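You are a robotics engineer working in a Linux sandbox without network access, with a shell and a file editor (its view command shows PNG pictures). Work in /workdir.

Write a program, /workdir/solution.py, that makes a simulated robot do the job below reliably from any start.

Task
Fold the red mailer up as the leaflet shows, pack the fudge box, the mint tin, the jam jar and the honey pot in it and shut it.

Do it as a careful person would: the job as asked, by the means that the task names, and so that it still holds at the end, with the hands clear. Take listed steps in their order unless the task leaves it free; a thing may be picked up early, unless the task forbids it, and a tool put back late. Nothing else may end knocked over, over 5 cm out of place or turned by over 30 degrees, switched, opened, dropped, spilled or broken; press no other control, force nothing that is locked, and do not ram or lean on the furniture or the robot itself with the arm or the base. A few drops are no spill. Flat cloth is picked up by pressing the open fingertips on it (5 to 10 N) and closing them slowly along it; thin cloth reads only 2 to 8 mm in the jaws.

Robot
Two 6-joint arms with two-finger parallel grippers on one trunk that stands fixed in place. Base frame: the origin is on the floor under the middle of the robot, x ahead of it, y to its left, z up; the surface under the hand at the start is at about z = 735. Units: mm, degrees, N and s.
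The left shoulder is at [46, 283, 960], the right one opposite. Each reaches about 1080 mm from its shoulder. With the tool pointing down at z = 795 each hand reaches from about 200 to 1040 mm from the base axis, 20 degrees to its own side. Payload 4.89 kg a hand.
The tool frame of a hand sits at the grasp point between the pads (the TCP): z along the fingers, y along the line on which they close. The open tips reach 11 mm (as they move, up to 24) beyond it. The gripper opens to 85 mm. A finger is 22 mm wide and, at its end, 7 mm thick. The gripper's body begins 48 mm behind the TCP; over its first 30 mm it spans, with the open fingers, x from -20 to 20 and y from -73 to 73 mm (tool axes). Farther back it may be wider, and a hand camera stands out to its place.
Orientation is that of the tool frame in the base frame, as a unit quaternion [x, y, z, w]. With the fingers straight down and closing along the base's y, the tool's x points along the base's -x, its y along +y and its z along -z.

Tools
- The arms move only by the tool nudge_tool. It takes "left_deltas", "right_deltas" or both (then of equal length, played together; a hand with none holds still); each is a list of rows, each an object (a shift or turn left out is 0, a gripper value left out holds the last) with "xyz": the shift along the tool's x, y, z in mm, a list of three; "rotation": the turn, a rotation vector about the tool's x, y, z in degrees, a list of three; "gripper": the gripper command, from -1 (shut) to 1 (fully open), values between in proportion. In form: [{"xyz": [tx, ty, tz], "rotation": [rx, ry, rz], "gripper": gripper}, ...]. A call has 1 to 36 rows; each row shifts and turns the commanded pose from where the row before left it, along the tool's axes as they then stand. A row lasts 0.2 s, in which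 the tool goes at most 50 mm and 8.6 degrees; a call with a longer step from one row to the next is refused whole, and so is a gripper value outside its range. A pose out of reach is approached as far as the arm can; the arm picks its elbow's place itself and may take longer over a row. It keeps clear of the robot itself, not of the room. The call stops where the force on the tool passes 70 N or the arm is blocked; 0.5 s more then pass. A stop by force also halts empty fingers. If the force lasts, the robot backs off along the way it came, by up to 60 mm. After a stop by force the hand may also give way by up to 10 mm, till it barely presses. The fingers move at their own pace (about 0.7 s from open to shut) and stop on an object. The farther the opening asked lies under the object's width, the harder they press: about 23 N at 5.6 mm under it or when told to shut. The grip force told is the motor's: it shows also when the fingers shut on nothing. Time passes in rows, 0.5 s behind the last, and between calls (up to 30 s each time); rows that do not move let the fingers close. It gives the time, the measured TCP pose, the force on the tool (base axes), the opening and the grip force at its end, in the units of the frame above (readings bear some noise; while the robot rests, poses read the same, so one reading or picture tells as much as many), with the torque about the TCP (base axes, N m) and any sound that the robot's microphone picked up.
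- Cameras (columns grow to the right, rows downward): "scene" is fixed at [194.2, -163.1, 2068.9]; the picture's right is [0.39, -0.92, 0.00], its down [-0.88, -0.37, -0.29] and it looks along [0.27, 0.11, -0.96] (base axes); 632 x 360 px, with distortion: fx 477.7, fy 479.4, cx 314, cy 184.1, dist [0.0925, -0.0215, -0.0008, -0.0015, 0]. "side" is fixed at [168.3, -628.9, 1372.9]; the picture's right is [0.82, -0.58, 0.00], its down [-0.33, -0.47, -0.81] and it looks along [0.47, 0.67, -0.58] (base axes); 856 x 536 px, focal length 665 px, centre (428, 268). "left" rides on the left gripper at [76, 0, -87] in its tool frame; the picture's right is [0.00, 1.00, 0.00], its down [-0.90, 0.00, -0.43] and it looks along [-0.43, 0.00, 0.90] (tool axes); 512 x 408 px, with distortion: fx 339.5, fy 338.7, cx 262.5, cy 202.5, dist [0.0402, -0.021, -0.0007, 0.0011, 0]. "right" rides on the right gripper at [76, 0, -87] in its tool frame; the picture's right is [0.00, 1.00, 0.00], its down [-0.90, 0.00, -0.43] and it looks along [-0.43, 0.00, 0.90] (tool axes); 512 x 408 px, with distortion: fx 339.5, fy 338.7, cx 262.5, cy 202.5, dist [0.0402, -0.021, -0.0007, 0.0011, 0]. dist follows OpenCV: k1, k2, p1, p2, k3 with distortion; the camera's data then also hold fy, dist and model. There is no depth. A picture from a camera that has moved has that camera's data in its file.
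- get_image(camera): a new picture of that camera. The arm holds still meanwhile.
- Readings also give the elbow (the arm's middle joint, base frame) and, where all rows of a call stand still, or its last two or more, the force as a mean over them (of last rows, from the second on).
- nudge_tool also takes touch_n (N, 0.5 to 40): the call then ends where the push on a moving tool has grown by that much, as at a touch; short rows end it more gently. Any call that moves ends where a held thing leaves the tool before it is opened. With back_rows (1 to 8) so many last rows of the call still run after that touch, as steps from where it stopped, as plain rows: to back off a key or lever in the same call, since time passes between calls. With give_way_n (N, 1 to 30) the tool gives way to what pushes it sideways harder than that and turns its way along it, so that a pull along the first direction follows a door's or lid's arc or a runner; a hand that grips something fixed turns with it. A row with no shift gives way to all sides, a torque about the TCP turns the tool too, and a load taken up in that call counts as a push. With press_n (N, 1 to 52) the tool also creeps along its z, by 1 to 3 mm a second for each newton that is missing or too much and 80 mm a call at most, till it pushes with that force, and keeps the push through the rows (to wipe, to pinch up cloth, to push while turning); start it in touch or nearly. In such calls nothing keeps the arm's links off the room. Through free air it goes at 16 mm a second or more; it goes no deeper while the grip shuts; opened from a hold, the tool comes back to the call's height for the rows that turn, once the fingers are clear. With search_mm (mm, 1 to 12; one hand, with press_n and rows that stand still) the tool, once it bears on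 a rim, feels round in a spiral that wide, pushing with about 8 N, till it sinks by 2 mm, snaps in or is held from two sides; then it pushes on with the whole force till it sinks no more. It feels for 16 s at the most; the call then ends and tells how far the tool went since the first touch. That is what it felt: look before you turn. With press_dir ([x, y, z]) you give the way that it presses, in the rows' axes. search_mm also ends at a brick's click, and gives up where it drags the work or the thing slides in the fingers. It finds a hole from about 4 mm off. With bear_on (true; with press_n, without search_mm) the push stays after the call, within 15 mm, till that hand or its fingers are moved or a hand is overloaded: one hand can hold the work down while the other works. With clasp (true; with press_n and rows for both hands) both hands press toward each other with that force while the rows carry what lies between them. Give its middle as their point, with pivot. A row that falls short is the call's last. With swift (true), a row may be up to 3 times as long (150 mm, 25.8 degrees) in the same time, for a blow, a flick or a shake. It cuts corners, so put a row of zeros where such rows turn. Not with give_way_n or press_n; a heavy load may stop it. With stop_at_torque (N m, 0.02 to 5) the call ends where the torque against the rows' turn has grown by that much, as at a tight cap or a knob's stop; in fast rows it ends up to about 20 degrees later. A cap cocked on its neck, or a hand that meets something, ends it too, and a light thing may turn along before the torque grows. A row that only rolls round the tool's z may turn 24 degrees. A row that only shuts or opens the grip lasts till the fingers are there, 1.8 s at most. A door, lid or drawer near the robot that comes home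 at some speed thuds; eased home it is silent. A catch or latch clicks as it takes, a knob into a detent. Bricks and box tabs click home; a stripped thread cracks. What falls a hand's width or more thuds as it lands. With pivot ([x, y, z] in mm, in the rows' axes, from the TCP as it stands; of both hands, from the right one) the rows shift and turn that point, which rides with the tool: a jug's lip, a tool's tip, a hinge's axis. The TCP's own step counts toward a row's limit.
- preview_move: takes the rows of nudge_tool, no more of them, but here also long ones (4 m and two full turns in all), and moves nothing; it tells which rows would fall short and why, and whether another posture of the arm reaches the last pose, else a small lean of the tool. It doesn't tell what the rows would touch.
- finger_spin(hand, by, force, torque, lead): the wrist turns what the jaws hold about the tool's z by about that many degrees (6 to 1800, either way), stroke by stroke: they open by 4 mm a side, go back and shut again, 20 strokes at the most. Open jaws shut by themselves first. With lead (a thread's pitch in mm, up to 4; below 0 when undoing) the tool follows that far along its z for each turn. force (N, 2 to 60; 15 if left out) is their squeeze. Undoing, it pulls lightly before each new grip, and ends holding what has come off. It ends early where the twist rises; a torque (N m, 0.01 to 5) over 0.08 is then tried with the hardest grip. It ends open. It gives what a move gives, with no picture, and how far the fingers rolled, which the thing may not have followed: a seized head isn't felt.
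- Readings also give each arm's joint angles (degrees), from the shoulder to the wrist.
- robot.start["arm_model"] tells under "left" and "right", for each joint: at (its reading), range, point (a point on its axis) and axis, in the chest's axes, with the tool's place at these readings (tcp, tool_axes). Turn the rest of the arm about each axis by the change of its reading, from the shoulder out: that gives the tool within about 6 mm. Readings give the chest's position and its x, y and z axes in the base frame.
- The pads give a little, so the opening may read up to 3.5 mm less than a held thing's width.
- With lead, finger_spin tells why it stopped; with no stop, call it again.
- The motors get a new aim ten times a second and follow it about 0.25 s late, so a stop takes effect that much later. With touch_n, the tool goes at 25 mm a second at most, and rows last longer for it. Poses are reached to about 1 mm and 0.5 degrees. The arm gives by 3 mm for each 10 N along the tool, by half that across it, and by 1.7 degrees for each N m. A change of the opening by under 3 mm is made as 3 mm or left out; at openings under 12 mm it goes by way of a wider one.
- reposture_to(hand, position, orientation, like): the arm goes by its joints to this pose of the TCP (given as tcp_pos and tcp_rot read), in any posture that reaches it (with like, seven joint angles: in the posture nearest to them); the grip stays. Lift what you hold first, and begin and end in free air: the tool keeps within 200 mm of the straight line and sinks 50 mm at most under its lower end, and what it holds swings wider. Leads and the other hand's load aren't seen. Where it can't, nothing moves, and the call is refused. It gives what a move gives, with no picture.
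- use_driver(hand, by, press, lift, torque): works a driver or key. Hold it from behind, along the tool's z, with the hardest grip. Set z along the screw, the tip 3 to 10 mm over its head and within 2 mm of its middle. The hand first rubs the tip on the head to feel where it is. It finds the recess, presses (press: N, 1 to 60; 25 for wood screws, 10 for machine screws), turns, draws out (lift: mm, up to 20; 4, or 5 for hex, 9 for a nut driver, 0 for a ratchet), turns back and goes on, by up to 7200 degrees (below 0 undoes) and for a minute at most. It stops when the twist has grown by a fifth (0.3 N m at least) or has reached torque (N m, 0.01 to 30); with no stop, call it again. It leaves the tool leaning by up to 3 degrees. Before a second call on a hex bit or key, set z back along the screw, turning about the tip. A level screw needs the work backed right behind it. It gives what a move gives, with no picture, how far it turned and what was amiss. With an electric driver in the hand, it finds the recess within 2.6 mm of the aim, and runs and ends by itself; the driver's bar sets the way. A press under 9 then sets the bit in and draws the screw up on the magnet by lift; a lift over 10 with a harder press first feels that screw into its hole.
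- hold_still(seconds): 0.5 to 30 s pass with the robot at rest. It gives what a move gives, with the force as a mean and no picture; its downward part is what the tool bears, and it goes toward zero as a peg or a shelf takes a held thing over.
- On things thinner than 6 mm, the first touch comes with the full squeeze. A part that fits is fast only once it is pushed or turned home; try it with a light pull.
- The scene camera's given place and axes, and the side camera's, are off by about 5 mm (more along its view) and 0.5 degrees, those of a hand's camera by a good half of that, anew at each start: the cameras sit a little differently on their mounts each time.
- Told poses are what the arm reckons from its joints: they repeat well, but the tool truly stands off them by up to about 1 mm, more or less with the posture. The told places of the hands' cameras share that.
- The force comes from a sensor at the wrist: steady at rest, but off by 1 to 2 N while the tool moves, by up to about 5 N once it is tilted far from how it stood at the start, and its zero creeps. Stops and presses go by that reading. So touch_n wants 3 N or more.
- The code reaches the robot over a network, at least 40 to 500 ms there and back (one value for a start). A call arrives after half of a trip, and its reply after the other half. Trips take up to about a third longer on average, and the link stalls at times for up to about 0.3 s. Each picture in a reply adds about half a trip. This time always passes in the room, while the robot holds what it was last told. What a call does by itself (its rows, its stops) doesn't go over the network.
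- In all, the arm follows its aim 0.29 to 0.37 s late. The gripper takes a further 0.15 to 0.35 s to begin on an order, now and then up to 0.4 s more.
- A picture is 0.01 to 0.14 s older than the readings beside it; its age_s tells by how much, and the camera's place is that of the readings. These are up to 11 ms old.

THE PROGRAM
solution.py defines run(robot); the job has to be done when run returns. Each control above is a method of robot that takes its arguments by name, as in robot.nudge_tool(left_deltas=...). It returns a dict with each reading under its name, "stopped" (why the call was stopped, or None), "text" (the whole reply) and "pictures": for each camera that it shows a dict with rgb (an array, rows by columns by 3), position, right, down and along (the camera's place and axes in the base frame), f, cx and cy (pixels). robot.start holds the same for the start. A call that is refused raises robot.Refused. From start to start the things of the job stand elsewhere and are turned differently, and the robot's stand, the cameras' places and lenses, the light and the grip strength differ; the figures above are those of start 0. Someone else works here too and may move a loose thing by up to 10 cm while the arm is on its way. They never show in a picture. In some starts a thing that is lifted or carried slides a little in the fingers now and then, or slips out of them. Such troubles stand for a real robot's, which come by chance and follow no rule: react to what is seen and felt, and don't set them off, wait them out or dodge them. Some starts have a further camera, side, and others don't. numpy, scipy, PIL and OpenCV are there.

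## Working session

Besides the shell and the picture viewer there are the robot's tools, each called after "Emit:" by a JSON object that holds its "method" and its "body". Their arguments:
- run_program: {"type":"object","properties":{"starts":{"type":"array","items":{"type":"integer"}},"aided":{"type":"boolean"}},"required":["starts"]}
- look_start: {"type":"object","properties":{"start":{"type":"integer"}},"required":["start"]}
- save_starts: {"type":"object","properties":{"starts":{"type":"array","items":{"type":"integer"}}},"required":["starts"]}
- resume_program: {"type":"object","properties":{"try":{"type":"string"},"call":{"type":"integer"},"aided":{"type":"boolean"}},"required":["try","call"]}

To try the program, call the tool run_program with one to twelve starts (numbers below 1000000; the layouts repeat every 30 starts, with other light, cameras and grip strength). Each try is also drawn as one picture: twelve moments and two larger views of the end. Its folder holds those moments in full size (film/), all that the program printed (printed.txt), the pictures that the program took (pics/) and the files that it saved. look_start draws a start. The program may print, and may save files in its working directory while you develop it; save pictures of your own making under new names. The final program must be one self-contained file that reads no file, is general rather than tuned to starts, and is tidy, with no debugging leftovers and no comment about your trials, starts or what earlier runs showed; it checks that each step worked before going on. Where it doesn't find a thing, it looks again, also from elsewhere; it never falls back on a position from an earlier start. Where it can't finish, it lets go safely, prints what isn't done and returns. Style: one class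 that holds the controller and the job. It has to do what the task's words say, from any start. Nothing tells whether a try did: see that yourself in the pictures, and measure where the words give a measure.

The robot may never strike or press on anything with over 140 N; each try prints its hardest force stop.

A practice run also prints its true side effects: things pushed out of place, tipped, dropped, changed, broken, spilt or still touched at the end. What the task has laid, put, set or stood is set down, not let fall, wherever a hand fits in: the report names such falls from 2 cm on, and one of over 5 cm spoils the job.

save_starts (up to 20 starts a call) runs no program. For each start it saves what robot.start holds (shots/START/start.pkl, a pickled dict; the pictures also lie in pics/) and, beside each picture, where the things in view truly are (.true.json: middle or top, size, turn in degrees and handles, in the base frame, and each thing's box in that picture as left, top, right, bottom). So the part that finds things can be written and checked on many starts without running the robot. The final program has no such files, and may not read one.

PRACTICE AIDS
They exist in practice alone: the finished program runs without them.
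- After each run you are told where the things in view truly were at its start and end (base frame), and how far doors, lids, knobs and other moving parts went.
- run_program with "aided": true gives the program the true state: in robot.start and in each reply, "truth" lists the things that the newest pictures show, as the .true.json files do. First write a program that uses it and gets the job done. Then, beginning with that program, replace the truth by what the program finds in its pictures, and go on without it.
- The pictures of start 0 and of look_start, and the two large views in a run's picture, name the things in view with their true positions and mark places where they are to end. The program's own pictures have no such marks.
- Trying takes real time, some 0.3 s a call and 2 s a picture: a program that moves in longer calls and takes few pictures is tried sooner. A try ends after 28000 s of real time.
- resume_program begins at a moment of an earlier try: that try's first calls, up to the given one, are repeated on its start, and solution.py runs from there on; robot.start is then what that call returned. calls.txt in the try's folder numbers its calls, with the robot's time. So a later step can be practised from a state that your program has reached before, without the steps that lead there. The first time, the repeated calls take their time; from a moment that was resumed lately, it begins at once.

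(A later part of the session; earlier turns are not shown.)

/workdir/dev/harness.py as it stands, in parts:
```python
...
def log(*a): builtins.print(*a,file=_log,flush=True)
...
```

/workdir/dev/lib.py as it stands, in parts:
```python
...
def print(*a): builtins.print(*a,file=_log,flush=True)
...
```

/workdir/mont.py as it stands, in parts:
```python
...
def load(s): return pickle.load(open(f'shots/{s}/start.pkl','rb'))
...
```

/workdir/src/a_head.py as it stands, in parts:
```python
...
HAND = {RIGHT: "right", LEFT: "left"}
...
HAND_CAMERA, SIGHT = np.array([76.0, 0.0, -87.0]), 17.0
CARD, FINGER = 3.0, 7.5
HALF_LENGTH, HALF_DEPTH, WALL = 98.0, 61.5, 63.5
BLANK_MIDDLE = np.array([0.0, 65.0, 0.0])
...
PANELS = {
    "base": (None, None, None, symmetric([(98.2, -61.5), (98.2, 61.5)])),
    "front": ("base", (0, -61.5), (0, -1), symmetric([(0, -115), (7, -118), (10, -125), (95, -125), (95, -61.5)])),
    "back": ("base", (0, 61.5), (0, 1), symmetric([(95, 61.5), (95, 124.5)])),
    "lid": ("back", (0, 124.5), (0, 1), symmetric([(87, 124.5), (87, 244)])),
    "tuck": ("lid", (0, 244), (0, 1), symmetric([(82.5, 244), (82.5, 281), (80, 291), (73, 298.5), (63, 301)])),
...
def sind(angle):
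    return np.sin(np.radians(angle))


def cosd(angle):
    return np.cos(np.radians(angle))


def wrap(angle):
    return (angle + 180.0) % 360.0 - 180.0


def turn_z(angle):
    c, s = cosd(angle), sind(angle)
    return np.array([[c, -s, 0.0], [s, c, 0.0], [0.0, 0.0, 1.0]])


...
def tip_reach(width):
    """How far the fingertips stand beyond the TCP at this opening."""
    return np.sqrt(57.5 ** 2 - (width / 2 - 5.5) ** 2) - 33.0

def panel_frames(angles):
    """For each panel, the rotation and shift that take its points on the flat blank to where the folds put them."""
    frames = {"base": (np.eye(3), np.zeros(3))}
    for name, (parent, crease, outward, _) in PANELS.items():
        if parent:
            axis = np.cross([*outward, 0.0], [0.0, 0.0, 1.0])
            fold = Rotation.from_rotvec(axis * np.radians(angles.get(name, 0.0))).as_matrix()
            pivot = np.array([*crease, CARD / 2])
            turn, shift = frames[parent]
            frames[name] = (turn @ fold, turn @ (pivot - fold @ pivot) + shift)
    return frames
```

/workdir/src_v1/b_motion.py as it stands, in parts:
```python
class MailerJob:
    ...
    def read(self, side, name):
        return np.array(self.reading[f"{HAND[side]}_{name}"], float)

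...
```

```bash
cd /workdir; cat > dev/mont58.py <<'E'
import pickle,sys,cv2,numpy as np
d=pickle.load(open(f'runs/058_start{sys.argv[1]}/data.pkl','rb'))
ims=[]
for tag,c,p in d['meta']:
    im=p['rgb'][:,:,::-1].copy(); im=cv2.resize(im,(384,306)); cv2.putText(im,tag+' '+c,(5,18),0,0.55,(255,0,0),2); ims.append(im)
while len(ims)%5: ims.append(np.zeros_like(ims[0]))
cv2.imwrite('v0.png',np.vstack([np.hstack(ims[i:i+5]) for i in range(0,len(ims),5)]))
print(d['meta'][0][2].keys(), d['things'].keys())
for n,t in d['things'].items():
    if 'now' not in t: print(n,t)
E
python3 dev/mont58.py 4; cat dev/fake.py
```

```text
dict_keys(['position', 'right', 'down', 'along', 'f', 'cx', 'cy', 'fy', 'dist', 'model', 'age_s', 'rgb']) dict_keys(['red mailer', 'fudge box', 'red mailer inside', 'mint tin', 'jam jar', 'honey pot', 'red mailer left front ear', 'red mailer right back ear', 'red mailer right lid wing', 'red mailer left inner wall', 'red mailer right wall top', 'red mailer right inner wall', 'red mailer right outer wall', 'red mailer left wall top', 'red mailer back wall', 'red mailer left outer wall', 'red mailer left back ear', 'red mailer front wall', 'red mailer left lid wing', 'red mailer lid', 'leaflet', 'red mailer tuck flap', 'red mailer right front ear'])
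red mailer {'name': 'red mailer', 'centre': [673.0, -16.0, 736.0], 'size': [196.0, 123.0, 3.0], 'yaw': 59.0, 'tilt': 0, 'foot_top_z': [735.0, 738.0]}
fudge box {'name': 'fudge box', 'centre': [474.0, -446.0, 746.0], 'size': [70.0, 42.0, 22.0], 'yaw': -54.0, 'tilt': 0, 'foot_top_z': [735.0, 757.0]}
red mailer inside {'name': 'red mailer inside', 'top': [670.0, -14.0, 738.0], 'size': [152.0, 96.0], 'yaw': 59.0}
mint tin {'name': 'mint tin', 'centre': [690.0, -382.0, 747.0], 'size': [49.0, 49.0, 24.0], 'yaw': 31.0, 'tilt': 0, 'foot_top_z': [735.0, 759.0]}
jam jar {'name': 'jam jar', 'centre': [433.0, 235.0, 753.0], 'size': [42.0, 42.0, 36.0], 'yaw': -135.0, 'tilt': 0, 'foot_top_z': [735.0, 771.0]}
honey pot {'name': 'honey pot', 'centre': [533.0, 309.0, 753.0], 'size': [42.0, 42.0, 36.0], 'yaw': -152.0, 'tilt': 0, 'foot_top_z': [735.0, 771.0]}
leaflet {'name': 'leaflet', 'centre': [945.0, -68.0, 868.0], 'size': [420.0, 193.0, 265.0], 'yaw': -88.0, 'tilt': 0, 'foot_top_z': [735.0, 1000.0]}
"""Kinematic stand-in: python3 dev/fake.py expfile edge...  (reports joint margins, reach, clearances per call)"""
import pickle,sys,numpy as np,traceback,inspect
from scipy.spatial.transform import Rotation as Rot
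START=pickle.load(open('/workdir/shots/23/start.pkl','rb'))
CH=np.array([0,0,960.])
def rod(a,t):
    K=np.array([[0,-a[2],a[1]],[a[2],0,-a[0]],[-a[1],a[0],0]]); return np.eye(3)+np.sin(t)*K+(1-np.cos(t))*K@K
class Arm:
    def __init__(s,m):
        s.m={k:np.array(v,float) for k,v in m.items()}; s.q=s.m['at'].copy(); s.J=[0,1,3,4,5,6]
    def fk(s,q):
        R=np.eye(3); t=np.zeros(3); P=[];A=[]
        for i in s.J:
            p,a=s.m['point'][i],s.m['axis'][i]; P.append(R@p+t+CH); A.append(R@a)
            Q=rod(a/np.linalg.norm(a),np.radians(q[i]-s.m['at'][i])); t=R@(p-Q@p)+t; R=R@Q
        return R@s.m['tcp']+t+CH, R@s.m['tool_axes'].T, np.array(P),np.array(A)
    def ik(s,p,R):
        q=s.q.copy()
        for it in range(40):
            p0,R0,P,A=s.fk(q); e=np.r_[p-p0,200*Rot.from_matrix(R@R0.T).as_rotvec()]
            if np.abs(e).max()<0.05: break
            Jm=np.vstack([np.cross(A,p0-P).T,200*A.T]); d=np.degrees(Jm.T@np.linalg.solve(Jm@Jm.T+25*np.eye(6),e))
            q[s.J]+=d*min(1,15/np.abs(d).max()); q[3]=max(q[3],2)
        s.q=q; return np.abs(e).max()
    def balls(s,w):
        p,R,P,A=s.fk(s.q); B=[]
        def seg(a,b,r): B.extend([*(a+(b-a)*u),r] for u in np.linspace(0,1,int(np.linalg.norm(b-a)/30)+2))
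        off=A[1]*np.dot(P[1]-P[0],A[1])
        seg(P[1],P[2]+off-A[1]*np.dot(P[2]-P[0],A[1]),58); seg(P[2],P[3],42); seg(P[3],P[4],45); seg(P[4],P[5],45); seg(P[5],p-R[:,2]*90,45)
        k=w/2; tr=np.sqrt(57.5**2-(k-5.5)**2)-33
        for x,y,z,r in [(76,0,-87,25),(50,0,-110,22),(-48,0,-110,20)]+[(0,g*y,z,r) for g in(1,-1) for y,z,r in((k+4,tr-10,10),(k+4,-10,11),(k+18,-30,16),(k*.25+44,-62,18),(25,-55,22))]: B.append([*(p+R@[x,y,z]),r])
        return np.array(B)
class Fake:
    class Refused(Exception): pass
    def __init__(s):
        s.start=dict(START); s.arm={h:Arm(START['arm_model'][h]) for h in('left','right')}; s.r={k:v for k,v in START.items() if k!='pictures'}
        s.pose={h:[np.array(START[h+'_tcp_pos'],float),Rot.from_quat(START[h+'_tcp_rot']).as_matrix(),85.] for h in s.arm}; s.seen=set()
    def nudge_tool(s,**k):
        n=max(len(k.get(h+'_deltas',[])) for h in s.arm); bad={}
        def note(key,v):
            if key not in bad or v<bad[key]: bad[key]=v
        for i in range(n):
            for h,a in s.arm.items():
                if h+'_deltas' not in k: continue
                row=k[h+'_deltas'][i]; P=s.pose[h]
                assert np.linalg.norm(row['xyz'])<=50 and np.linalg.norm(row['rotation'])<=8.6,row
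                P[0]=P[0]+P[1]@row['xyz']; P[1]=P[1]@Rot.from_rotvec(row['rotation'],degrees=True).as_matrix(); P[2]=(row['gripper']+1)*42.5
                e=a.ik(P[0],P[1])
                if e>1: note(h+' SHORT',-e)
                m=np.minimum(a.q-a.m['range'][:,0],a.m['range'][:,1]-a.q)
                for j in a.J:
                    if m[j]<15: note(f'{h} j{j}',m[j])
                if abs(np.sin(np.radians(a.q[5])))<0.35: note(h+' sing',abs(np.sin(np.radians(a.q[5])))*57)
            B={h:a.balls(s.pose[h][2]) for h,a in s.arm.items()}
            c=(np.linalg.norm(B['left'][:,None,:3]-B['right'][None,:,:3],axis=2)-B['left'][:,None,3]-B['right'][None,:,3]).min()
            if c<30: note('arms',c)
            for h,b in B.items():
                if h+'_deltas' not in k: continue
                big=b[b[:,3]>20]; z=(big[:,2]-big[:,3]).min()-735
                if z<15: note(h+' table',z)
                hb=b[-32:]; x=(hb[:,0]-hb[:,3]).min()
                if x<170: note(h+' trunk x',x)
        s.r['t']+=n*.2+.8
        for h,P in s.pose.items():
            s.r.update({h+'_tcp_pos':P[0].copy(),h+'_tcp_rot':Rot.from_matrix(P[1]).as_quat(),h+'_grip_width':P[2],h+'_joint angles':s.arm[h].q.copy()})
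        if bad:
            fr=[f'{f.function}:{f.lineno}' for f in inspect.stack()[1:] if f.function not in('move','free_move','press','run','<module>','experiment')]
            print('  ',fr[:3],{a:round(float(b)) for a,b in bad.items()})
        return dict(s.r,stopped=None,text='',pictures={})
    def hold_still(s,seconds): s.r['t']+=seconds; return dict(s.r,stopped=None,text='')
if __name__=='__main__':
    g={}; exec(compile(open('/workdir/solution.py').read(),'solution.py','exec'),g); g['log']=lambda *a:None
    class J(g['MailerJob']):
        def truth(s,*a,**k): pass
        def relocate(s,*a,**k): pass
    for e in map(float,sys.argv[2:]):
        r=Fake(); j=J(r); j.edge=e; j.box=np.array([e+np.interp(e,[400,490],[105,85]),np.interp(e,[400,490],[0,-60]),-90.]); print('edge',e)
        j.move({d:[j.rest_pose(d)] for d in(1,-1)})
        exec(sys.argv[1],dict(g,j=j)); print('  robot time',round(r.r['t']))
```

View /workdir/v0.png

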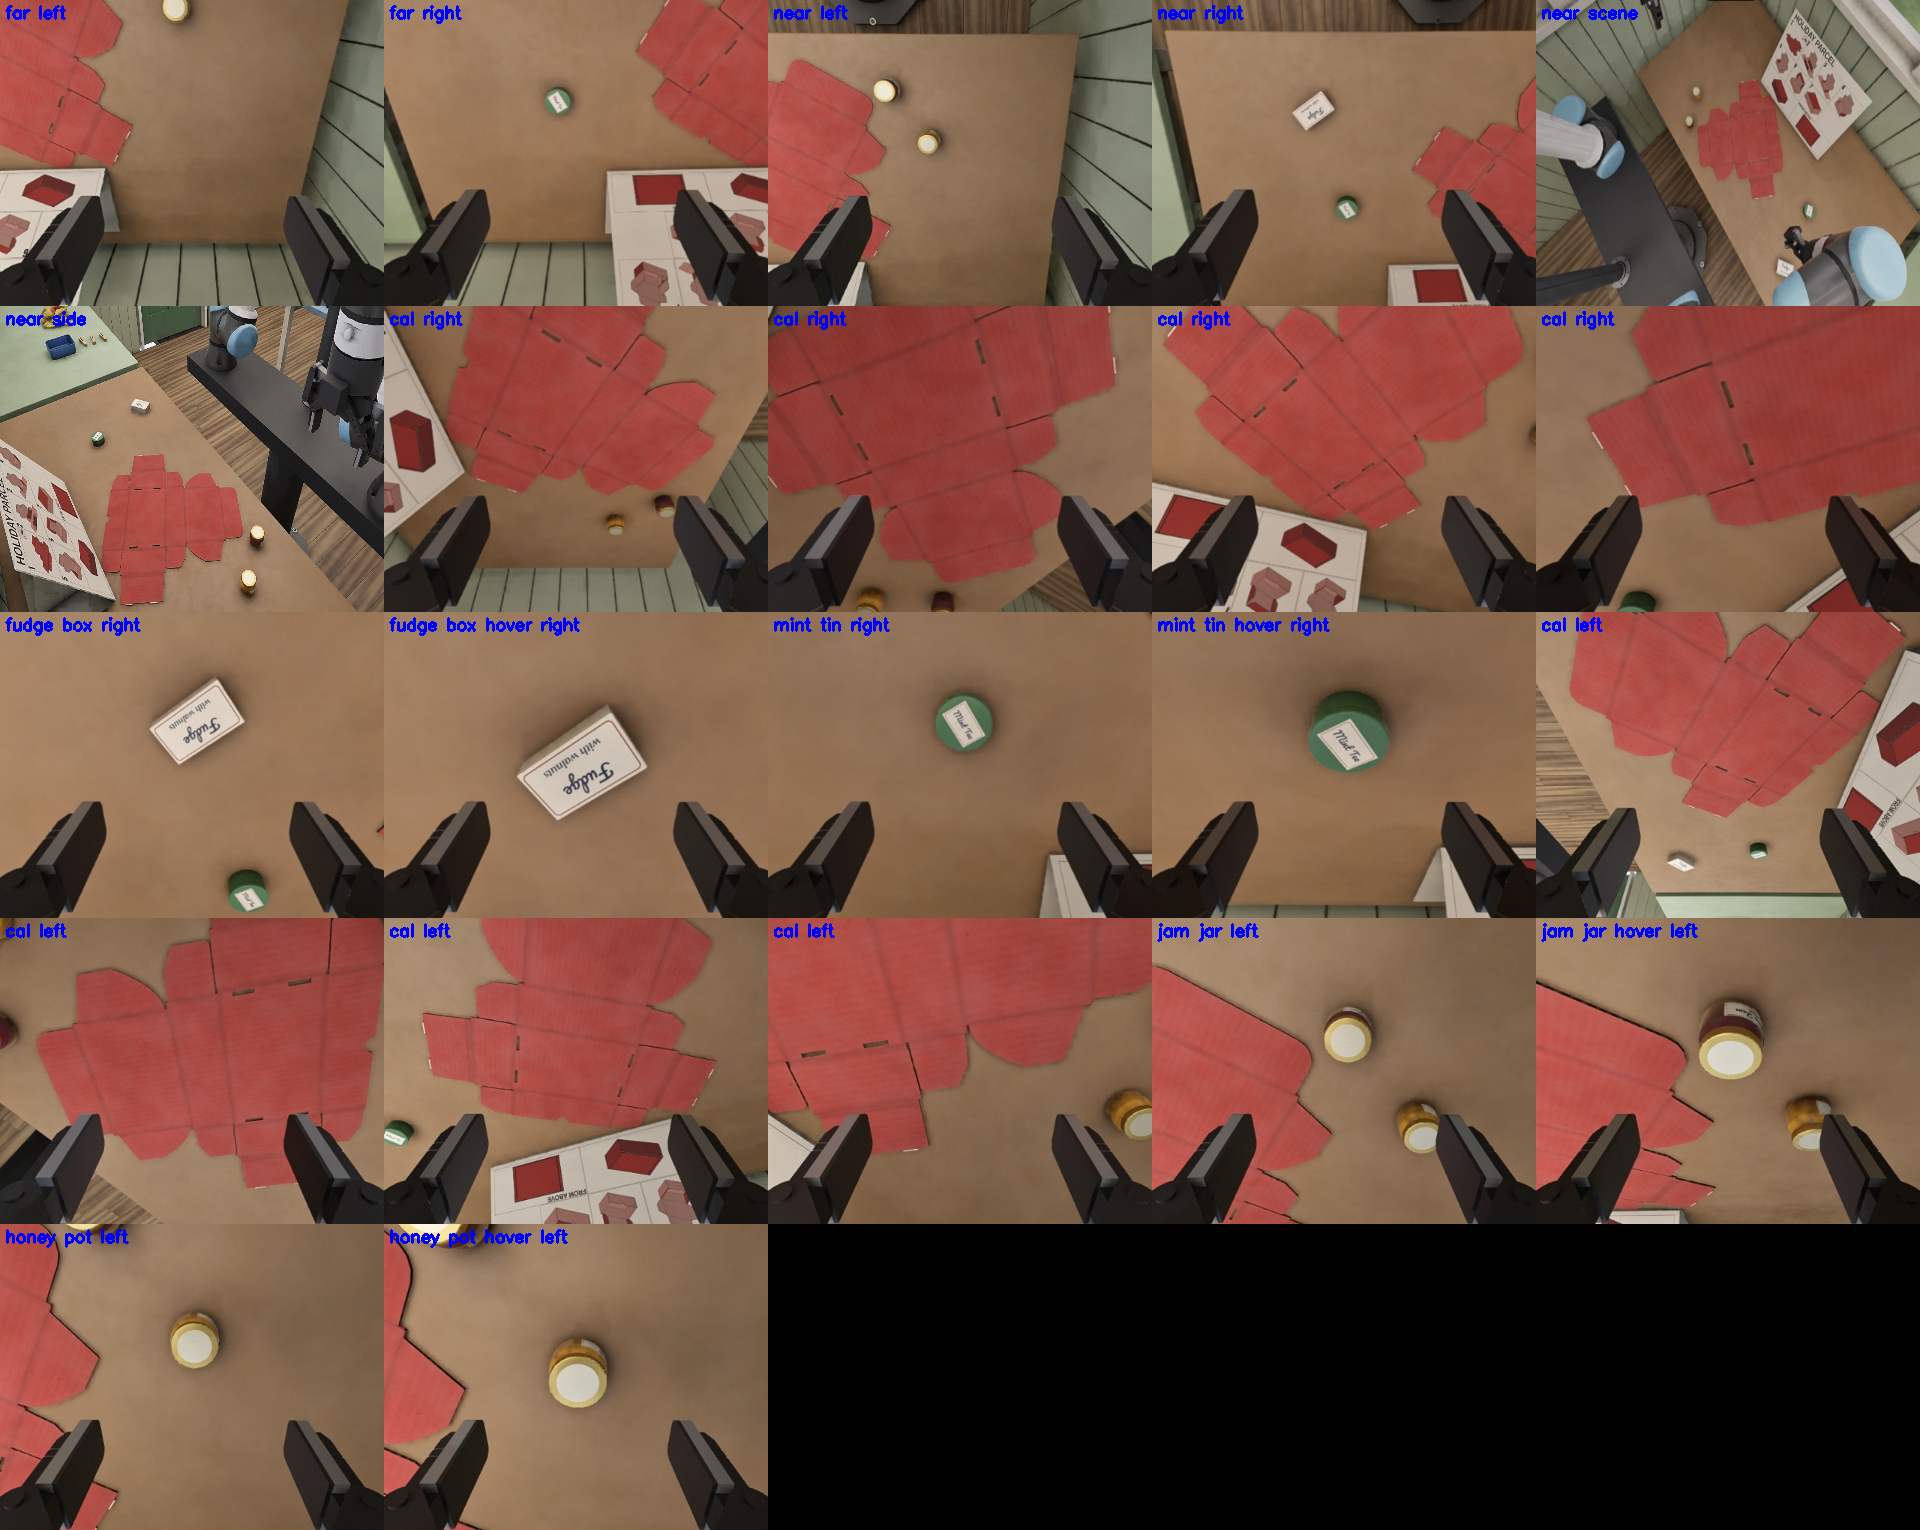

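```bash
cd /workdir; cat > src/a_vision.py <<'E'
def make_view(picture, camera):
    """A picture with its camera's axes, its redness, and the pixels that the open fingers leave free."""
    view = dict(picture, camera=camera, axes=np.array([picture["right"], picture["down"], picture["along"]], float))
    view["rgb"] = picture["rgb"].astype(np.float32)
    view["redness"] = view["rgb"] @ np.float32([1.0, -1.75, 0.0])
    rows, columns = np.indices(view["redness"].shape)
    across, down = np.abs(columns - picture["cx"]) / picture["f"], (rows - picture["cy"]) / picture["f"]
    fingers = (down > 0.11) & (across > 0.32 + 0.5 * np.maximum(down - 0.3, 0.0)) & (camera in HAND.values())
    view["free"] = np.float32(~fingers)
    view["red"] = np.where(view["redness"] > 8.0, 1, -1) * view["free"]
    return view


def project(view, points, mounts):
    """Pixels of base-frame points; `mounts` holds each camera's offset from its told place (shift and turn)."""
    offset = mounts.get(view["camera"], np.zeros(6))
    local = (points - view["position"]) @ view["axes"].T - offset[:3]
    local = local + np.cross(local, np.radians(offset[3:]))
    x, y = np.moveaxis(local[..., :2] / np.maximum(local[..., 2:], 1.0), -1, 0)
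    k1, k2, p1, p2, k3 = view.get("dist", np.zeros(5))
    square = np.minimum(x * x + y * y, 1.5)
    radial = 1.0 + square * (k1 + square * (k2 + square * k3)) + 2.0 * (p1 * y + p2 * x)
    return np.stack([view["f"] * (x * radial + p2 * square) + view["cx"],
                     view.get("fy", view["f"]) * (y * radial + p1 * square) + view["cy"]], -1).clip(-5000, 5000)


def sample(image, pixels):
    return cv2.remap(image, np.float32(pixels), None, cv2.INTER_LINEAR)


def grid(xs, ys, height):
    return np.stack(np.broadcast_arrays(xs[None, :], ys[:, None], TABLE + height), -1)


def place_points(points, panels, box, angles):
    """Base-frame places of points on the flat blank; `panels` numbers the panel of each."""
    turns, shifts = (np.array(part)[panels] for part in zip(*panel_frames(angles).values()))
    return (np.einsum("nij,nj->ni", turns, points) + shifts) @ turn_z(box[2]).T + [box[0], box[1], TABLE]


def faces(view, box, angles):
    """The outline points of all panels, on the face that each panel turns to the camera."""
    low, high = (place_points(OUTLINE[:, :3] + [0, 0, z], OUTLINE_PANEL, box, angles) for z in (0.0, CARD))
    upper = np.sum((view["position"] - low) * (high - low), axis=1) > CARD ** 2 / 2
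    return OUTLINE[:, :3] + np.outer(upper, [0, 0, CARD]), np.where(upper[:, None], high, low)


def silhouette(view, points, mounts):
    mask = np.zeros(view["red"].shape, np.float32)
    for outline in np.split(np.int32(16 * project(view, points, mounts)), np.flatnonzero(np.diff(OUTLINE_PANEL)) + 1):
        cv2.fillPoly(mask, [outline], 1.0, shift=4)
    return mask


def find_edges(view, box, angles, mounts, reach):
    """Where the red ends near the model's silhouette: the model's points, their panels, pixels and normals."""
    flat, points = faces(view, box, angles)
    pixels = project(view, points, mounts)
    along, outward = (project(view, place_points(flat + OUTLINE[:, part], OUTLINE_PANEL, box, angles), mounts) - pixels
                      for part in (slice(3, 6), slice(6, 9)))
    normals = along[:, ::-1] * [1, -1] / np.maximum(np.linalg.norm(along, axis=1, keepdims=True), 1e-9)
    normals *= np.sign(np.sum(normals * outward, axis=1, keepdims=True))
    steps = np.arange(-reach - 3.0, reach + 3.1, 0.5)
    lines = pixels[:, None] + steps[:, None] * normals[:, None]
    model = sample(silhouette(view, points, mounts), lines)
    usable = ((model[:, (steps >= 2.0) & (steps <= 5.0)].max(axis=1) < 0.5) & OUTLINE[:, 3:6].any(axis=1)
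              & (model[:, (steps <= -2.0) & (steps >= -4.0)].min(axis=1) > 0.5)
              & (sample(view["free"], lines).min(axis=1) > 0.99))
    profile = sample(view["redness"], lines)
    inside, middle, outside = profile[:, :-12], profile[:, 6:-6], profile[:, 12:]
    level = middle - (inside + outside) / 2
    crossing = (level[:, :-1] >= 0) & (level[:, 1:] < 0) & (inside[:, 1:] > 14.0) & (outside[:, 1:] < 4.0)
    offsets = steps[6:-7] + 0.5 * level[:, :-1] / np.maximum(level[:, :-1] - level[:, 1:], 1e-6)
    offsets = np.take_along_axis(offsets, np.where(crossing, np.abs(offsets), 99.0).argmin(axis=1)[:, None], 1)
    found = usable & crossing.any(axis=1)
    return (flat[found], OUTLINE_PANEL[found], (pixels + offsets * normals)[found], normals[found]), usable.sum()


def fit_mailer(views, box, angles, mounts, loose=(), calibrate=False):
    """Fit the mailer's pose, its `loose` folds and, if asked, the cameras' mounts to the edges of the red.

    Also returns, for each view, how many points of the silhouette were confirmed and how many should have been.
    """
    cameras = sorted({view["camera"] for view in views}) if calibrate else []
    values = prior = np.r_[box, [angles.get(name, 0.0) for name in loose], np.zeros(6 * len(cameras))]
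    spread = np.r_[20.0, 20.0, 5.0, [6.0] * len(loose), [1.0, 1.0, 1.0, 0.1, 0.1, 0.1] * len(cameras)]

    def unpack(values):
        return (values[:3], {**angles, **dict(zip(loose, values[3:]))},
                {**mounts, **dict(zip(cameras, values[3 + len(loose):].reshape(-1, 6)))})

    def misses(values):
        pose, folds, offsets = unpack(values)
        return [np.sum((project(view, place_points(flat, panels, pose, folds), offsets) - pixels) * normals, axis=1)
                for view, (flat, panels, pixels, normals) in zip(views, edges)]

    for reach in (14, 8, 4, 3):
        edges, expected = zip(*(find_edges(view, *unpack(values), reach) for view in views))
        for _ in range(3):
            miss = np.concatenate(misses(values))
            slopes = np.array([(np.concatenate(misses(values + change)) - miss) / 0.02 for change in 0.02 * np.eye(len(values))])
            weighted = slopes / (1.0 + (miss / (0.2 * reach)) ** 2)
            values = values - np.linalg.solve(weighted @ slopes.T + np.diag(spread ** -2), weighted @ miss + (values - prior) / spread ** 2)
    return *unpack(values), np.array([(np.sum(np.abs(miss) < 1.5), count) for miss, count in zip(misses(values), expected)])


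def search_blank(views, mounts):
    """The rough pose of the flat blank: its shape is tried at all places and turns on a map of the red."""
    xs, ys = np.arange(150.0, 1100.0, 5.0), np.arange(-600.0, 600.0, 5.0)
    red = np.sign(sum(sample(view["red"], project(view, grid(xs, ys, CARD), mounts)) for view in views))
    trials = []
    for heading in range(0, 360, 3):
        shape = np.zeros((113, 113), np.float32)
        for *_, outline in PANELS.values():
            corners = (np.array(outline) - BLANK_MIDDLE[:2]) @ turn_z(heading)[:2, :2].T / 5.0 + 56
            cv2.fillPoly(shape, [np.int32(16 * corners)], 1.0, shift=4)
        score = cv2.filter2D(red, -1, 2.0 * shape - cv2.dilate(shape, np.ones((7, 7))), borderType=cv2.BORDER_CONSTANT)
        row, column = np.unravel_index(score.argmax(), score.shape)
        trials.append((score.max(), *([xs[column], ys[row]] - (turn_z(heading) @ BLANK_MIDDLE)[:2]), wrap(heading)))
    return np.array(max(trials)[1:])


def find_table_edge(views, mounts):
    """The base x of the table's front edge: the line along y at which the colour jumps throughout."""
    xs, ys = np.arange(220.0, 560.0), np.arange(-480.0, 481.0, 8.0)
    jumps = []
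    for view in views:
        pixels = project(view, grid(xs, ys, 0.0), mounts)
        colour = np.log(cv2.blur(sample(view["rgb"], pixels), (3, 1)) + 10.0)
        seen = sample(view["free"], pixels).min(axis=1) > 0.99
        jumps.append(np.linalg.norm(colour[seen, 6:] - colour[seen, :-6], axis=2))
    return float(xs[3 + np.minimum(np.concatenate(jumps), 0.25).mean(axis=0).argmax()])


E
python3 - <<'E'
import re
p='/workdir/src/a_head.py'; s=open(p).read()
s=s.replace("CARD, FINGER = 3.0, 7.5","TABLE, CARD, FINGER = 735.0, 3.0, 7.5")
s=s.replace('''            axis = np.cross([*outward, 0.0], [0.0, 0.0, 1.0])
            fold = Rotation.from_rotvec(axis * np.radians(angles.get(name, 0.0))).as_matrix()
''','''            cross = np.array([[0, 0, -outward[0]], [0, 0, -outward[1]], [*outward, 0]], float)
            angle = angles.get(name, 0.0)
            fold = np.eye(3) + sind(angle) * cross + (1.0 - cosd(angle)) * cross @ cross
''')
s=s.replace('''    return np.sqrt(57.5 ** 2 - (width / 2 - 5.5) ** 2) - 33.0
''','''    return np.sqrt(57.5 ** 2 - (width / 2 - 5.5) ** 2) - 33.0

''')
s=s.rstrip('\n')+'''


def outline_points():
    """Points along each panel's outline, with the outline's direction and outward normal (none at the corners)."""
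    points, panels = [], []
    for number, (*_, outline) in enumerate(PANELS.values()):
        corners = np.c_[outline, np.zeros(len(outline))]
        sense = np.sign(np.cross(corners, np.roll(corners, -1, axis=0))[:, 2].sum())
        for start, end in zip(corners, np.roll(corners, -1, axis=0)):
            length = np.linalg.norm(end - start)
            along = (end - start) / max(length, 1e-9)
            points += [np.r_[start, np.zeros(6)]] + [np.r_[start + part * along, along, sense * np.cross(along, [0, 0, 1])]
                                                     for part in np.arange(4.0, length - 3.0, 6.0)]
        panels += [number] * (len(points) - len(panels))
    return np.array(points), np.array(panels)


OUTLINE, OUTLINE_PANEL = outline_points()


'''
open(p,'w').write(s)
E
cat > dev/v1.py <<'E'
import pickle,sys,time,numpy as np,cv2
exec(open('/workdir/src/a_head.py').read()+open('/workdir/src/a_vision.py').read())
np.set_printoptions(suppress=True,precision=2,linewidth=200)
for st in (2,4,12,18):
    d=pickle.load(open(f'runs/058_start{st}/data.pkl','rb'))
    V=[(t,make_view(p,c)) for t,c,p in d['meta']]
    sv=[v for t,v in V if t in('far','near')]
    t0=time.time(); b=search_blank(sv,{}); t1=time.time()
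    hv=[v for v in sv if v['camera'] in('left','right')]
    b1,_,_,q=fit_mailer(hv,b,{},{}); t2=time.time()
    cv=[v for t,v in V if t in('cal','far','near') and v['camera'] in('left','right')]
    b2,_,m,q2=fit_mailer(cv,b1,{},{},calibrate=True); t3=time.time()
    print(st,'true',d['box'],'coarse',b-d['box'],'fit',b1-d['box'],'cal',b2-d['box'],'times',round(t1-t0,1),round(t2-t1,1),round(t3-t2,1))
    print('   ',m,q2.tolist())
    print('    edge',find_table_edge([v for t,v in V if t=='near' and v['camera'] in('left','right')],m))
    for t,v in V:
        if t=='cal': print('      single',v['camera'],fit_mailer([v],b2,{},m)[0]-b2, fit_mailer([v],b2,{},{})[0]-b2)
E
python3 dev/v1.py
```

```text
2 true [613.49  68.14 -81.04] coarse [-2.69 -3.3   0.04] fit [-0.01 -3.41 -0.03] cal [ 0.82 -1.04  0.02] times 0.4 0.2 1.0
    {'left': array([ 1.38,  0.21,  0.38,  0.01,  0.03, -0.15]), 'right': array([-0.4 ,  1.07, -7.34,  0.01,  0.06,  0.07])} [[61, 112], [42, 86], [50, 132], [5, 37], [152, 209], [114, 160], [167, 185], [57, 73], [63, 218], [38, 151], [81, 183], [51, 74]]
    edge 223.0
      single right [ 0.17 -0.35  0.05] [-2.3  -0.77 -0.06]
      single right [ 0.09  0.35 -0.06] [ 3.62 -5.86  0.07]
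      single right [0.48 0.38 0.08] [-0.81 -2.71  0.52]
      single right [-0.1   0.23  0.  ] [-1.98  2.29  0.49]
      single left [ 0.21 -0.43 -0.14] [-0.86 -0.54 -0.32]
      single left [-0.77 -0.34  0.02] [-2.11  1.06 -0.23]
      single left [-0.07  0.06 -0.02] [-0.67 -0.94 -0.16]
      single left [-0.35 -0.16 -0.07] [ 0.13 -0.92 -0.26]
4 true [673.01 -16.16  59.49] coarse [-1.72 -1.34  0.51] fit [-1.98 -1.59 -0.42] cal [-0.12  0.18  0.01] times 0.4 0.1 1.0
    {'left': array([ 1.06, -0.18,  1.65,  0.  ,  0.15, -0.15]), 'right': array([-0.46,  2.71,  4.41,  0.05,  0.13, -0.07])} [[95, 101], [78, 82], [69, 70], [61, 65], [180, 193], [112, 120], [191, 200], [65, 65], [197, 211], [132, 145], [166, 182], [58, 66]]
    edge 223.0
      single right [ 0.24  0.13 -0.1 ] [ 0.78 -4.48 -0.22]
      single right [ 0.57  0.58 -0.02] [ 2.76 -3.83 -0.48]
      single right [-0.1   0.48 -0.05] [-2.58 -1.32 -0.26]
      single right [0.11 0.38 0.04] [-0.89  0.05 -0.8 ]
      single left [-0.   -0.35 -0.03] [-2.21  0.02 -0.19]
      single left [-0.18 -0.58  0.01] [-1.37  0.42 -0.23]
      single left [-0.52 -0.3   0.04] [-1.43 -2.7  -0.1 ]
      single left [-0.17 -0.32 -0.05] [ 2.1  -1.41 -0.01]
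12 true [546.9  -91.01 -12.54] coarse [-0.41  2.43  0.54] fit [-0.87 -4.86  0.07] cal [-1.2   0.92  0.02] times 0.4 0.1 1.0
    {'left': array([-0.93, -2.21,  8.84, -0.17, -0.11,  0.08]), 'right': array([ 1.88,  0.64, -3.47,  0.01,  0.28, -0.15])} [[56, 64], [83, 83], [42, 57], [66, 83], [184, 203], [128, 145], [161, 170], [69, 74], [149, 197], [90, 129], [150, 184], [64, 87]]
    edge 223.0
      single right [-0.05 -0.15 -0.  ] [ 3.51 -0.56 -0.17]
      single right [ 0.35 -0.5   0.02] [ 3.45 -0.23 -0.1 ]
      single right [0.34 0.36 0.  ] [ 1.49 -4.51 -0.01]
      single right [ 0.97 -0.54 -0.08] [-2.73 -1.12 -0.44]
      single left [-0.22  1.07  0.03] [-2.49 -0.65 -0.1 ]
      single left [-0.34  0.45 -0.02] [-2.43 -0.11  0.11]
      single left [ 0.23  0.2  -0.07] [ 4.35  1.74 -0.13]
      single left [-0.49  0.87 -0.11] [0.35 6.14 0.6 ]
18 true [607.2  -13.1   98.68] coarse [ 2.   -1.73  0.32] fit [-1.24 -1.97  0.54] cal [-2.11 -0.25  0.17] times 0.4 0.1 0.8
    {'left': array([-0.75,  0.18, -0.01, -0.03, -0.02, -0.02]), 'right': array([ 0.72, -1.04, -5.37,  0.01, -0.01,  0.06])} [[6, 68], [33, 81], [1, 74], [9, 93], [88, 222], [55, 141], [82, 185], [36, 80], [5, 205], [10, 121], [13, 188], [25, 82]]
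    edge 223.0
      single right [-0.01  0.27 -0.16] [-0.55  1.35 -0.31]
      single right [-0.06  0.17  0.05] [-3.79  2.86  0.08]
      single right [-0.41  0.21 -0.07] [ 0.19 -1.58 -0.37]
      single right [-0.19 -0.24  0.5 ] [ 0.05 -0.05  1.15]
      single left [ 0.5  -2.76 -0.09] [ 0.98  0.16 -0.2 ]
      single left [-0.67 -1.59 -0.29] [ 0.31 -1.93 -0.29]
      single left [-0.97 -0.25 -0.13] [-1.13  0.72 -0.22]
      single left [-0.05  0.1  -0.03] [-0.98  0.3  -0.03]<string>:254: RuntimeWarning: Mean of empty slice.
numpy/_core/_methods.py:136: RuntimeWarning: invalid value encountered in divide
  ret = um.true_divide(
```

```bash
cd /workdir; cat > dev/v2.py <<'E'
import pickle,sys,time,numpy as np,cv2,json,glob
exec(open('/workdir/src/a_head.py').read()+open('/workdir/src/a_vision.py').read())
np.set_printoptions(suppress=True,precision=2,linewidth=200)
def stats(v,box,things):
    m=silhouette(v,faces(v,box,{})[1],{})
    inn=(cv2.erode(m,np.ones((15,15)))*v['free'])>0
    out=((cv2.dilate(m,np.ones((41,41)))-cv2.dilate(m,np.ones((19,19))))*v['free'])>0
    if inn.sum()<500 or out.sum()<500: return None
    return np.median(v['rgb'][inn],0),np.median(v['rgb'][out],0)
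R=[]
for st in range(30):
    s=pickle.load(open(f'shots/{st}/start.pkl','rb'))
    V=[make_view(p,c) for c,p in s['pictures'].items()]
    b=search_blank(V,{})
    o=''
    for v in V:
        if v['camera'] in('left','right'):
            r=stats(v,b,None)
            if r: 
                f=lambda c:(c[0]/c[1],c[1]/c[2],c[0]*c[2]/c[1]**2)
                R.append(np.r_[r[0],r[1]]); o+=f" | {v['camera'][0]} {r[0].astype(int)} {r[1].astype(int)} {np.array(f(r[0]))} {np.array(f(r[1]))}"
    print(st,o)
for st in (2,18):
    d=pickle.load(open(f'runs/058_start{st}/data.pkl','rb'))
    for t,c,p in d['meta']:
        if t=='cal':
            r=stats(make_view(p,c),d['box'],None); print(st,c,r,np.array(f(r[0])),np.array(f(r[1])))
E
python3 dev/v2.py; python3 dev/mont58.py 18 >/dev/null
```

```text
0  | r [175  83  79] [151 125 101] [2.11 1.05 2.01] [1.21 1.24 0.98] | l [177  88  83] [152 129 105] [2.01 1.06 1.9 ] [1.18 1.23 0.96]
1  | r [162  74  67] [144 116  89] [2.19 1.1  1.98] [1.24 1.3  0.95] | l [167  78  71] [144 116  89] [2.14 1.1  1.95] [1.24 1.3  0.95]
2  | r [191  95  85] [169 143 109] [2.01 1.12 1.8 ] [1.18 1.31 0.9 ] | l [178  93  85] [153 133 104] [1.91 1.09 1.75] [1.15 1.28 0.9 ]
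3  | r [177  83  79] [161 132 105] [2.13 1.05 2.03] [1.22 1.26 0.97] | l [165  81  76] [147 122  96] [2.04 1.07 1.91] [1.2  1.27 0.95]
4  | r [163  72  64] [149 114  84] [2.26 1.12 2.01] [1.31 1.36 0.96] | l [194  88  80] [166 133 101] [2.2 1.1 2. ] [1.25 1.32 0.95]
5  | r [192  98  85] [176 148 109] [1.96 1.15 1.7 ] [1.19 1.36 0.88] | l [219 115  99] [189 156 117] [1.9  1.16 1.64] [1.21 1.33 0.91]
6  | r [191 101  98] [170 147 121] [1.89 1.03 1.83] [1.16 1.21 0.95] | l [207 111 106] [180 158 131] [1.86 1.05 1.78] [1.14 1.21 0.94]
7  | r [161  73  66] [143 117  90] [2.21 1.11 1.99] [1.22 1.3  0.94] | l [161  76  69] [143 119  93] [2.12 1.1  1.92] [1.2  1.28 0.94]
8  | r [167  82  70] [151 124  89] [2.04 1.17 1.74] [1.22 1.39 0.87] | l [180  92  82] [160 132  98] [1.96 1.12 1.74] [1.21 1.35 0.9 ]
9  | r [166  83  75] [148 127  99] [2.   1.11 1.81] [1.17 1.28 0.91] | l [175  92  84] [159 140 111] [1.9  1.1  1.74] [1.14 1.26 0.9 ]
10  | r [181  84  77] [160 131 100] [2.15 1.09 1.98] [1.22 1.31 0.93] | l [175  78  69] [156 122  93] [2.24 1.13 1.98] [1.28 1.31 0.97]
11  | r [145  69  64] [128 110  86] [2.1  1.08 1.95] [1.16 1.28 0.91] | l [146  70  65] [129 110  85] [2.09 1.08 1.94] [1.17 1.29 0.91]
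12  | r [180  85  77] [159 128  97] [2.12 1.1  1.92] [1.24 1.32 0.94] | l [193  94  83] [170 141 106] [2.05 1.13 1.81] [1.21 1.33 0.91]
13  | r [163  74  64] [160 129  98] [2.2  1.16 1.91] [1.24 1.32 0.94] | l [189  90  78] [180 147 112] [2.1  1.15 1.82] [1.22 1.31 0.93]
14  | r [174  81  70] [151 123  91] [2.15 1.16 1.86] [1.23 1.35 0.91] | l [178  87  83] [157 133 106] [2.05 1.05 1.95] [1.18 1.25 0.94]
15  | r [162  74  68] [145 117  89] [2.19 1.09 2.01] [1.24 1.31 0.94] | l [180  87  79] [150 124  95] [2.07 1.1  1.88] [1.21 1.31 0.93]
16  | r [174  78  67] [158 125  91] [2.23 1.16 1.92] [1.26 1.37 0.92] | l [181  82  73] [162 132 101] [2.21 1.12 1.97] [1.23 1.31 0.94]
17  | r [161  73  64] [138 112  82] [2.21 1.14 1.93] [1.23 1.37 0.9 ] | l [150  68  58] [134 107  78] [2.21 1.17 1.88] [1.25 1.37 0.91]
18  | r [178  93  83] [169 145 115] [1.91 1.12 1.71] [1.17 1.26 0.92] | l [211 116 106] [188 161 128] [1.82 1.09 1.66] [1.17 1.26 0.93]
19  | r [188  97  89] [171 145 115] [1.94 1.09 1.78] [1.18 1.26 0.94] | l [185 104  97] [174 159 133] [1.78 1.07 1.66] [1.09 1.2  0.92]
20  | r [168  79  72] [151 124  95] [2.13 1.1  1.94] [1.22 1.31 0.93] | l [158  75  69] [142 119  94] [2.11 1.09 1.94] [1.19 1.27 0.94]
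21  | r [186  94  88] [160 136 108] [1.98 1.07 1.85] [1.18 1.26 0.93] | l [177  93  89] [148 131 107] [1.9  1.04 1.82] [1.13 1.22 0.92]
22  | r [195  88  77] [175 137 102] [2.22 1.14 1.94] [1.28 1.34 0.95] | l [187  92  79] [163 132  98] [2.03 1.16 1.75] [1.23 1.35 0.92]
23  | r [179  87  76] [160 135 101] [2.06 1.14 1.8 ] [1.19 1.34 0.89] | l [223 118 103] [201 171 133] [1.89 1.15 1.65] [1.18 1.29 0.91]
24  | r [167  80  75] [145 121  94] [2.09 1.07 1.96] [1.2  1.29 0.93] | l [174  83  80] [151 124 104] [2.1  1.04 2.02] [1.22 1.19 1.02]
25  | r [162  70  59] [145 112  79] [2.31 1.19 1.95] [1.29 1.42 0.91] | l [144  64  55] [127 102  74] [2.25 1.16 1.93] [1.25 1.38 0.9 ]
26  | r [181  89  82] [158 132 101] [2.03 1.09 1.87] [1.2  1.31 0.92] | l [162  76  69] [137 113  87] [2.13 1.1  1.94] [1.21 1.3  0.93]
27  | r [150  69  63] [136 111  86] [2.17 1.1  1.98] [1.23 1.29 0.95] | l [181  85  77] [159 131 101] [2.13 1.1  1.93] [1.21 1.3  0.94]
28  | r [143  68  65] [126 108  86] [2.1  1.05 2.01] [1.17 1.26 0.93] | l [158  77  73] [136 117  95] [2.05 1.05 1.95] [1.16 1.23 0.94]
29  | r [197  99  92] [181 154 121] [1.99 1.08 1.85] [1.18 1.27 0.92] | l [189  91  82] [166 131 102] [2.08 1.11 1.87] [1.27 1.28 0.99]
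2 right (array([174.,  85.,  76.], dtype=float32), array([147., 121.,  89.], dtype=float32)) [2.05 1.12 1.83] [1.21 1.36 0.89]
2 right (array([179.,  87.,  78.], dtype=float32), array([169., 144., 107.], dtype=float32)) [2.06 1.12 1.84] [1.17 1.35 0.87]
2 right (array([171.,  83.,  74.], dtype=float32), array([149., 124.,  91.], dtype=float32)) [2.06 1.12 1.84] [1.2  1.36 0.88]
2 right (array([165.,  79.,  71.], dtype=float32), array([153., 130., 100.], dtype=float32)) [2.09 1.11 1.88] [1.18 1.3  0.91]
2 left (array([177.,  93.,  84.], dtype=float32), array([166., 146., 114.], dtype=float32)) [1.9  1.11 1.72] [1.14 1.28 0.89]
2 left (array([185.,  95.,  86.], dtype=float32), array([177., 155., 120.], dtype=float32)) [1.95 1.1  1.76] [1.14 1.29 0.88]
2 left (array([180.,  93.,  85.], dtype=float32), array([162.5, 140. , 107. ], dtype=float32)) [1.94 1.09 1.77] [1.16 1.31 0.89]
2 left (array([172.,  88.,  80.], dtype=float32), array([137., 118.,  92.], dtype=float32)) [1.95 1.1  1.78] [1.16 1.28 0.91]
18 right (array([199., 104.,  94.], dtype=float32), array([170., 140., 104.], dtype=float32)) [1.91 1.11 1.73] [1.21 1.35 0.9 ]
18 right (array([191.,  97.,  88.], dtype=float32), array([175., 148., 112.], dtype=float32)) [1.97 1.1  1.79] [1.18 1.32 0.89]
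18 right (array([191.,  99.,  89.], dtype=float32), array([173., 147., 112.], dtype=float32)) [1.93 1.11 1.73] [1.18 1.31 0.9 ]
18 right (array([205., 105.,  95.], dtype=float32), array([193., 167., 132.], dtype=float32)) [1.95 1.11 1.77] [1.16 1.27 0.91]
18 left (array([214., 120., 109.], dtype=float32), array([200., 174., 140.], dtype=float32)) [1.78 1.1  1.62] [1.15 1.24 0.92]
18 left (array([195., 107.,  97.], dtype=float32), array([183., 158., 126.], dtype=float32)) [1.82 1.1  1.65] [1.16 1.25 0.92]
18 left (array([204., 114., 104.], dtype=float32), array([188., 161., 127.], dtype=float32)) [1.79 1.1  1.63] [1.17 1.27 0.92]
18 left (array([214., 117., 106.], dtype=float32), array([185., 156., 123.], dtype=float32)) [1.83 1.1  1.66] [1.19 1.27 0.94]
```

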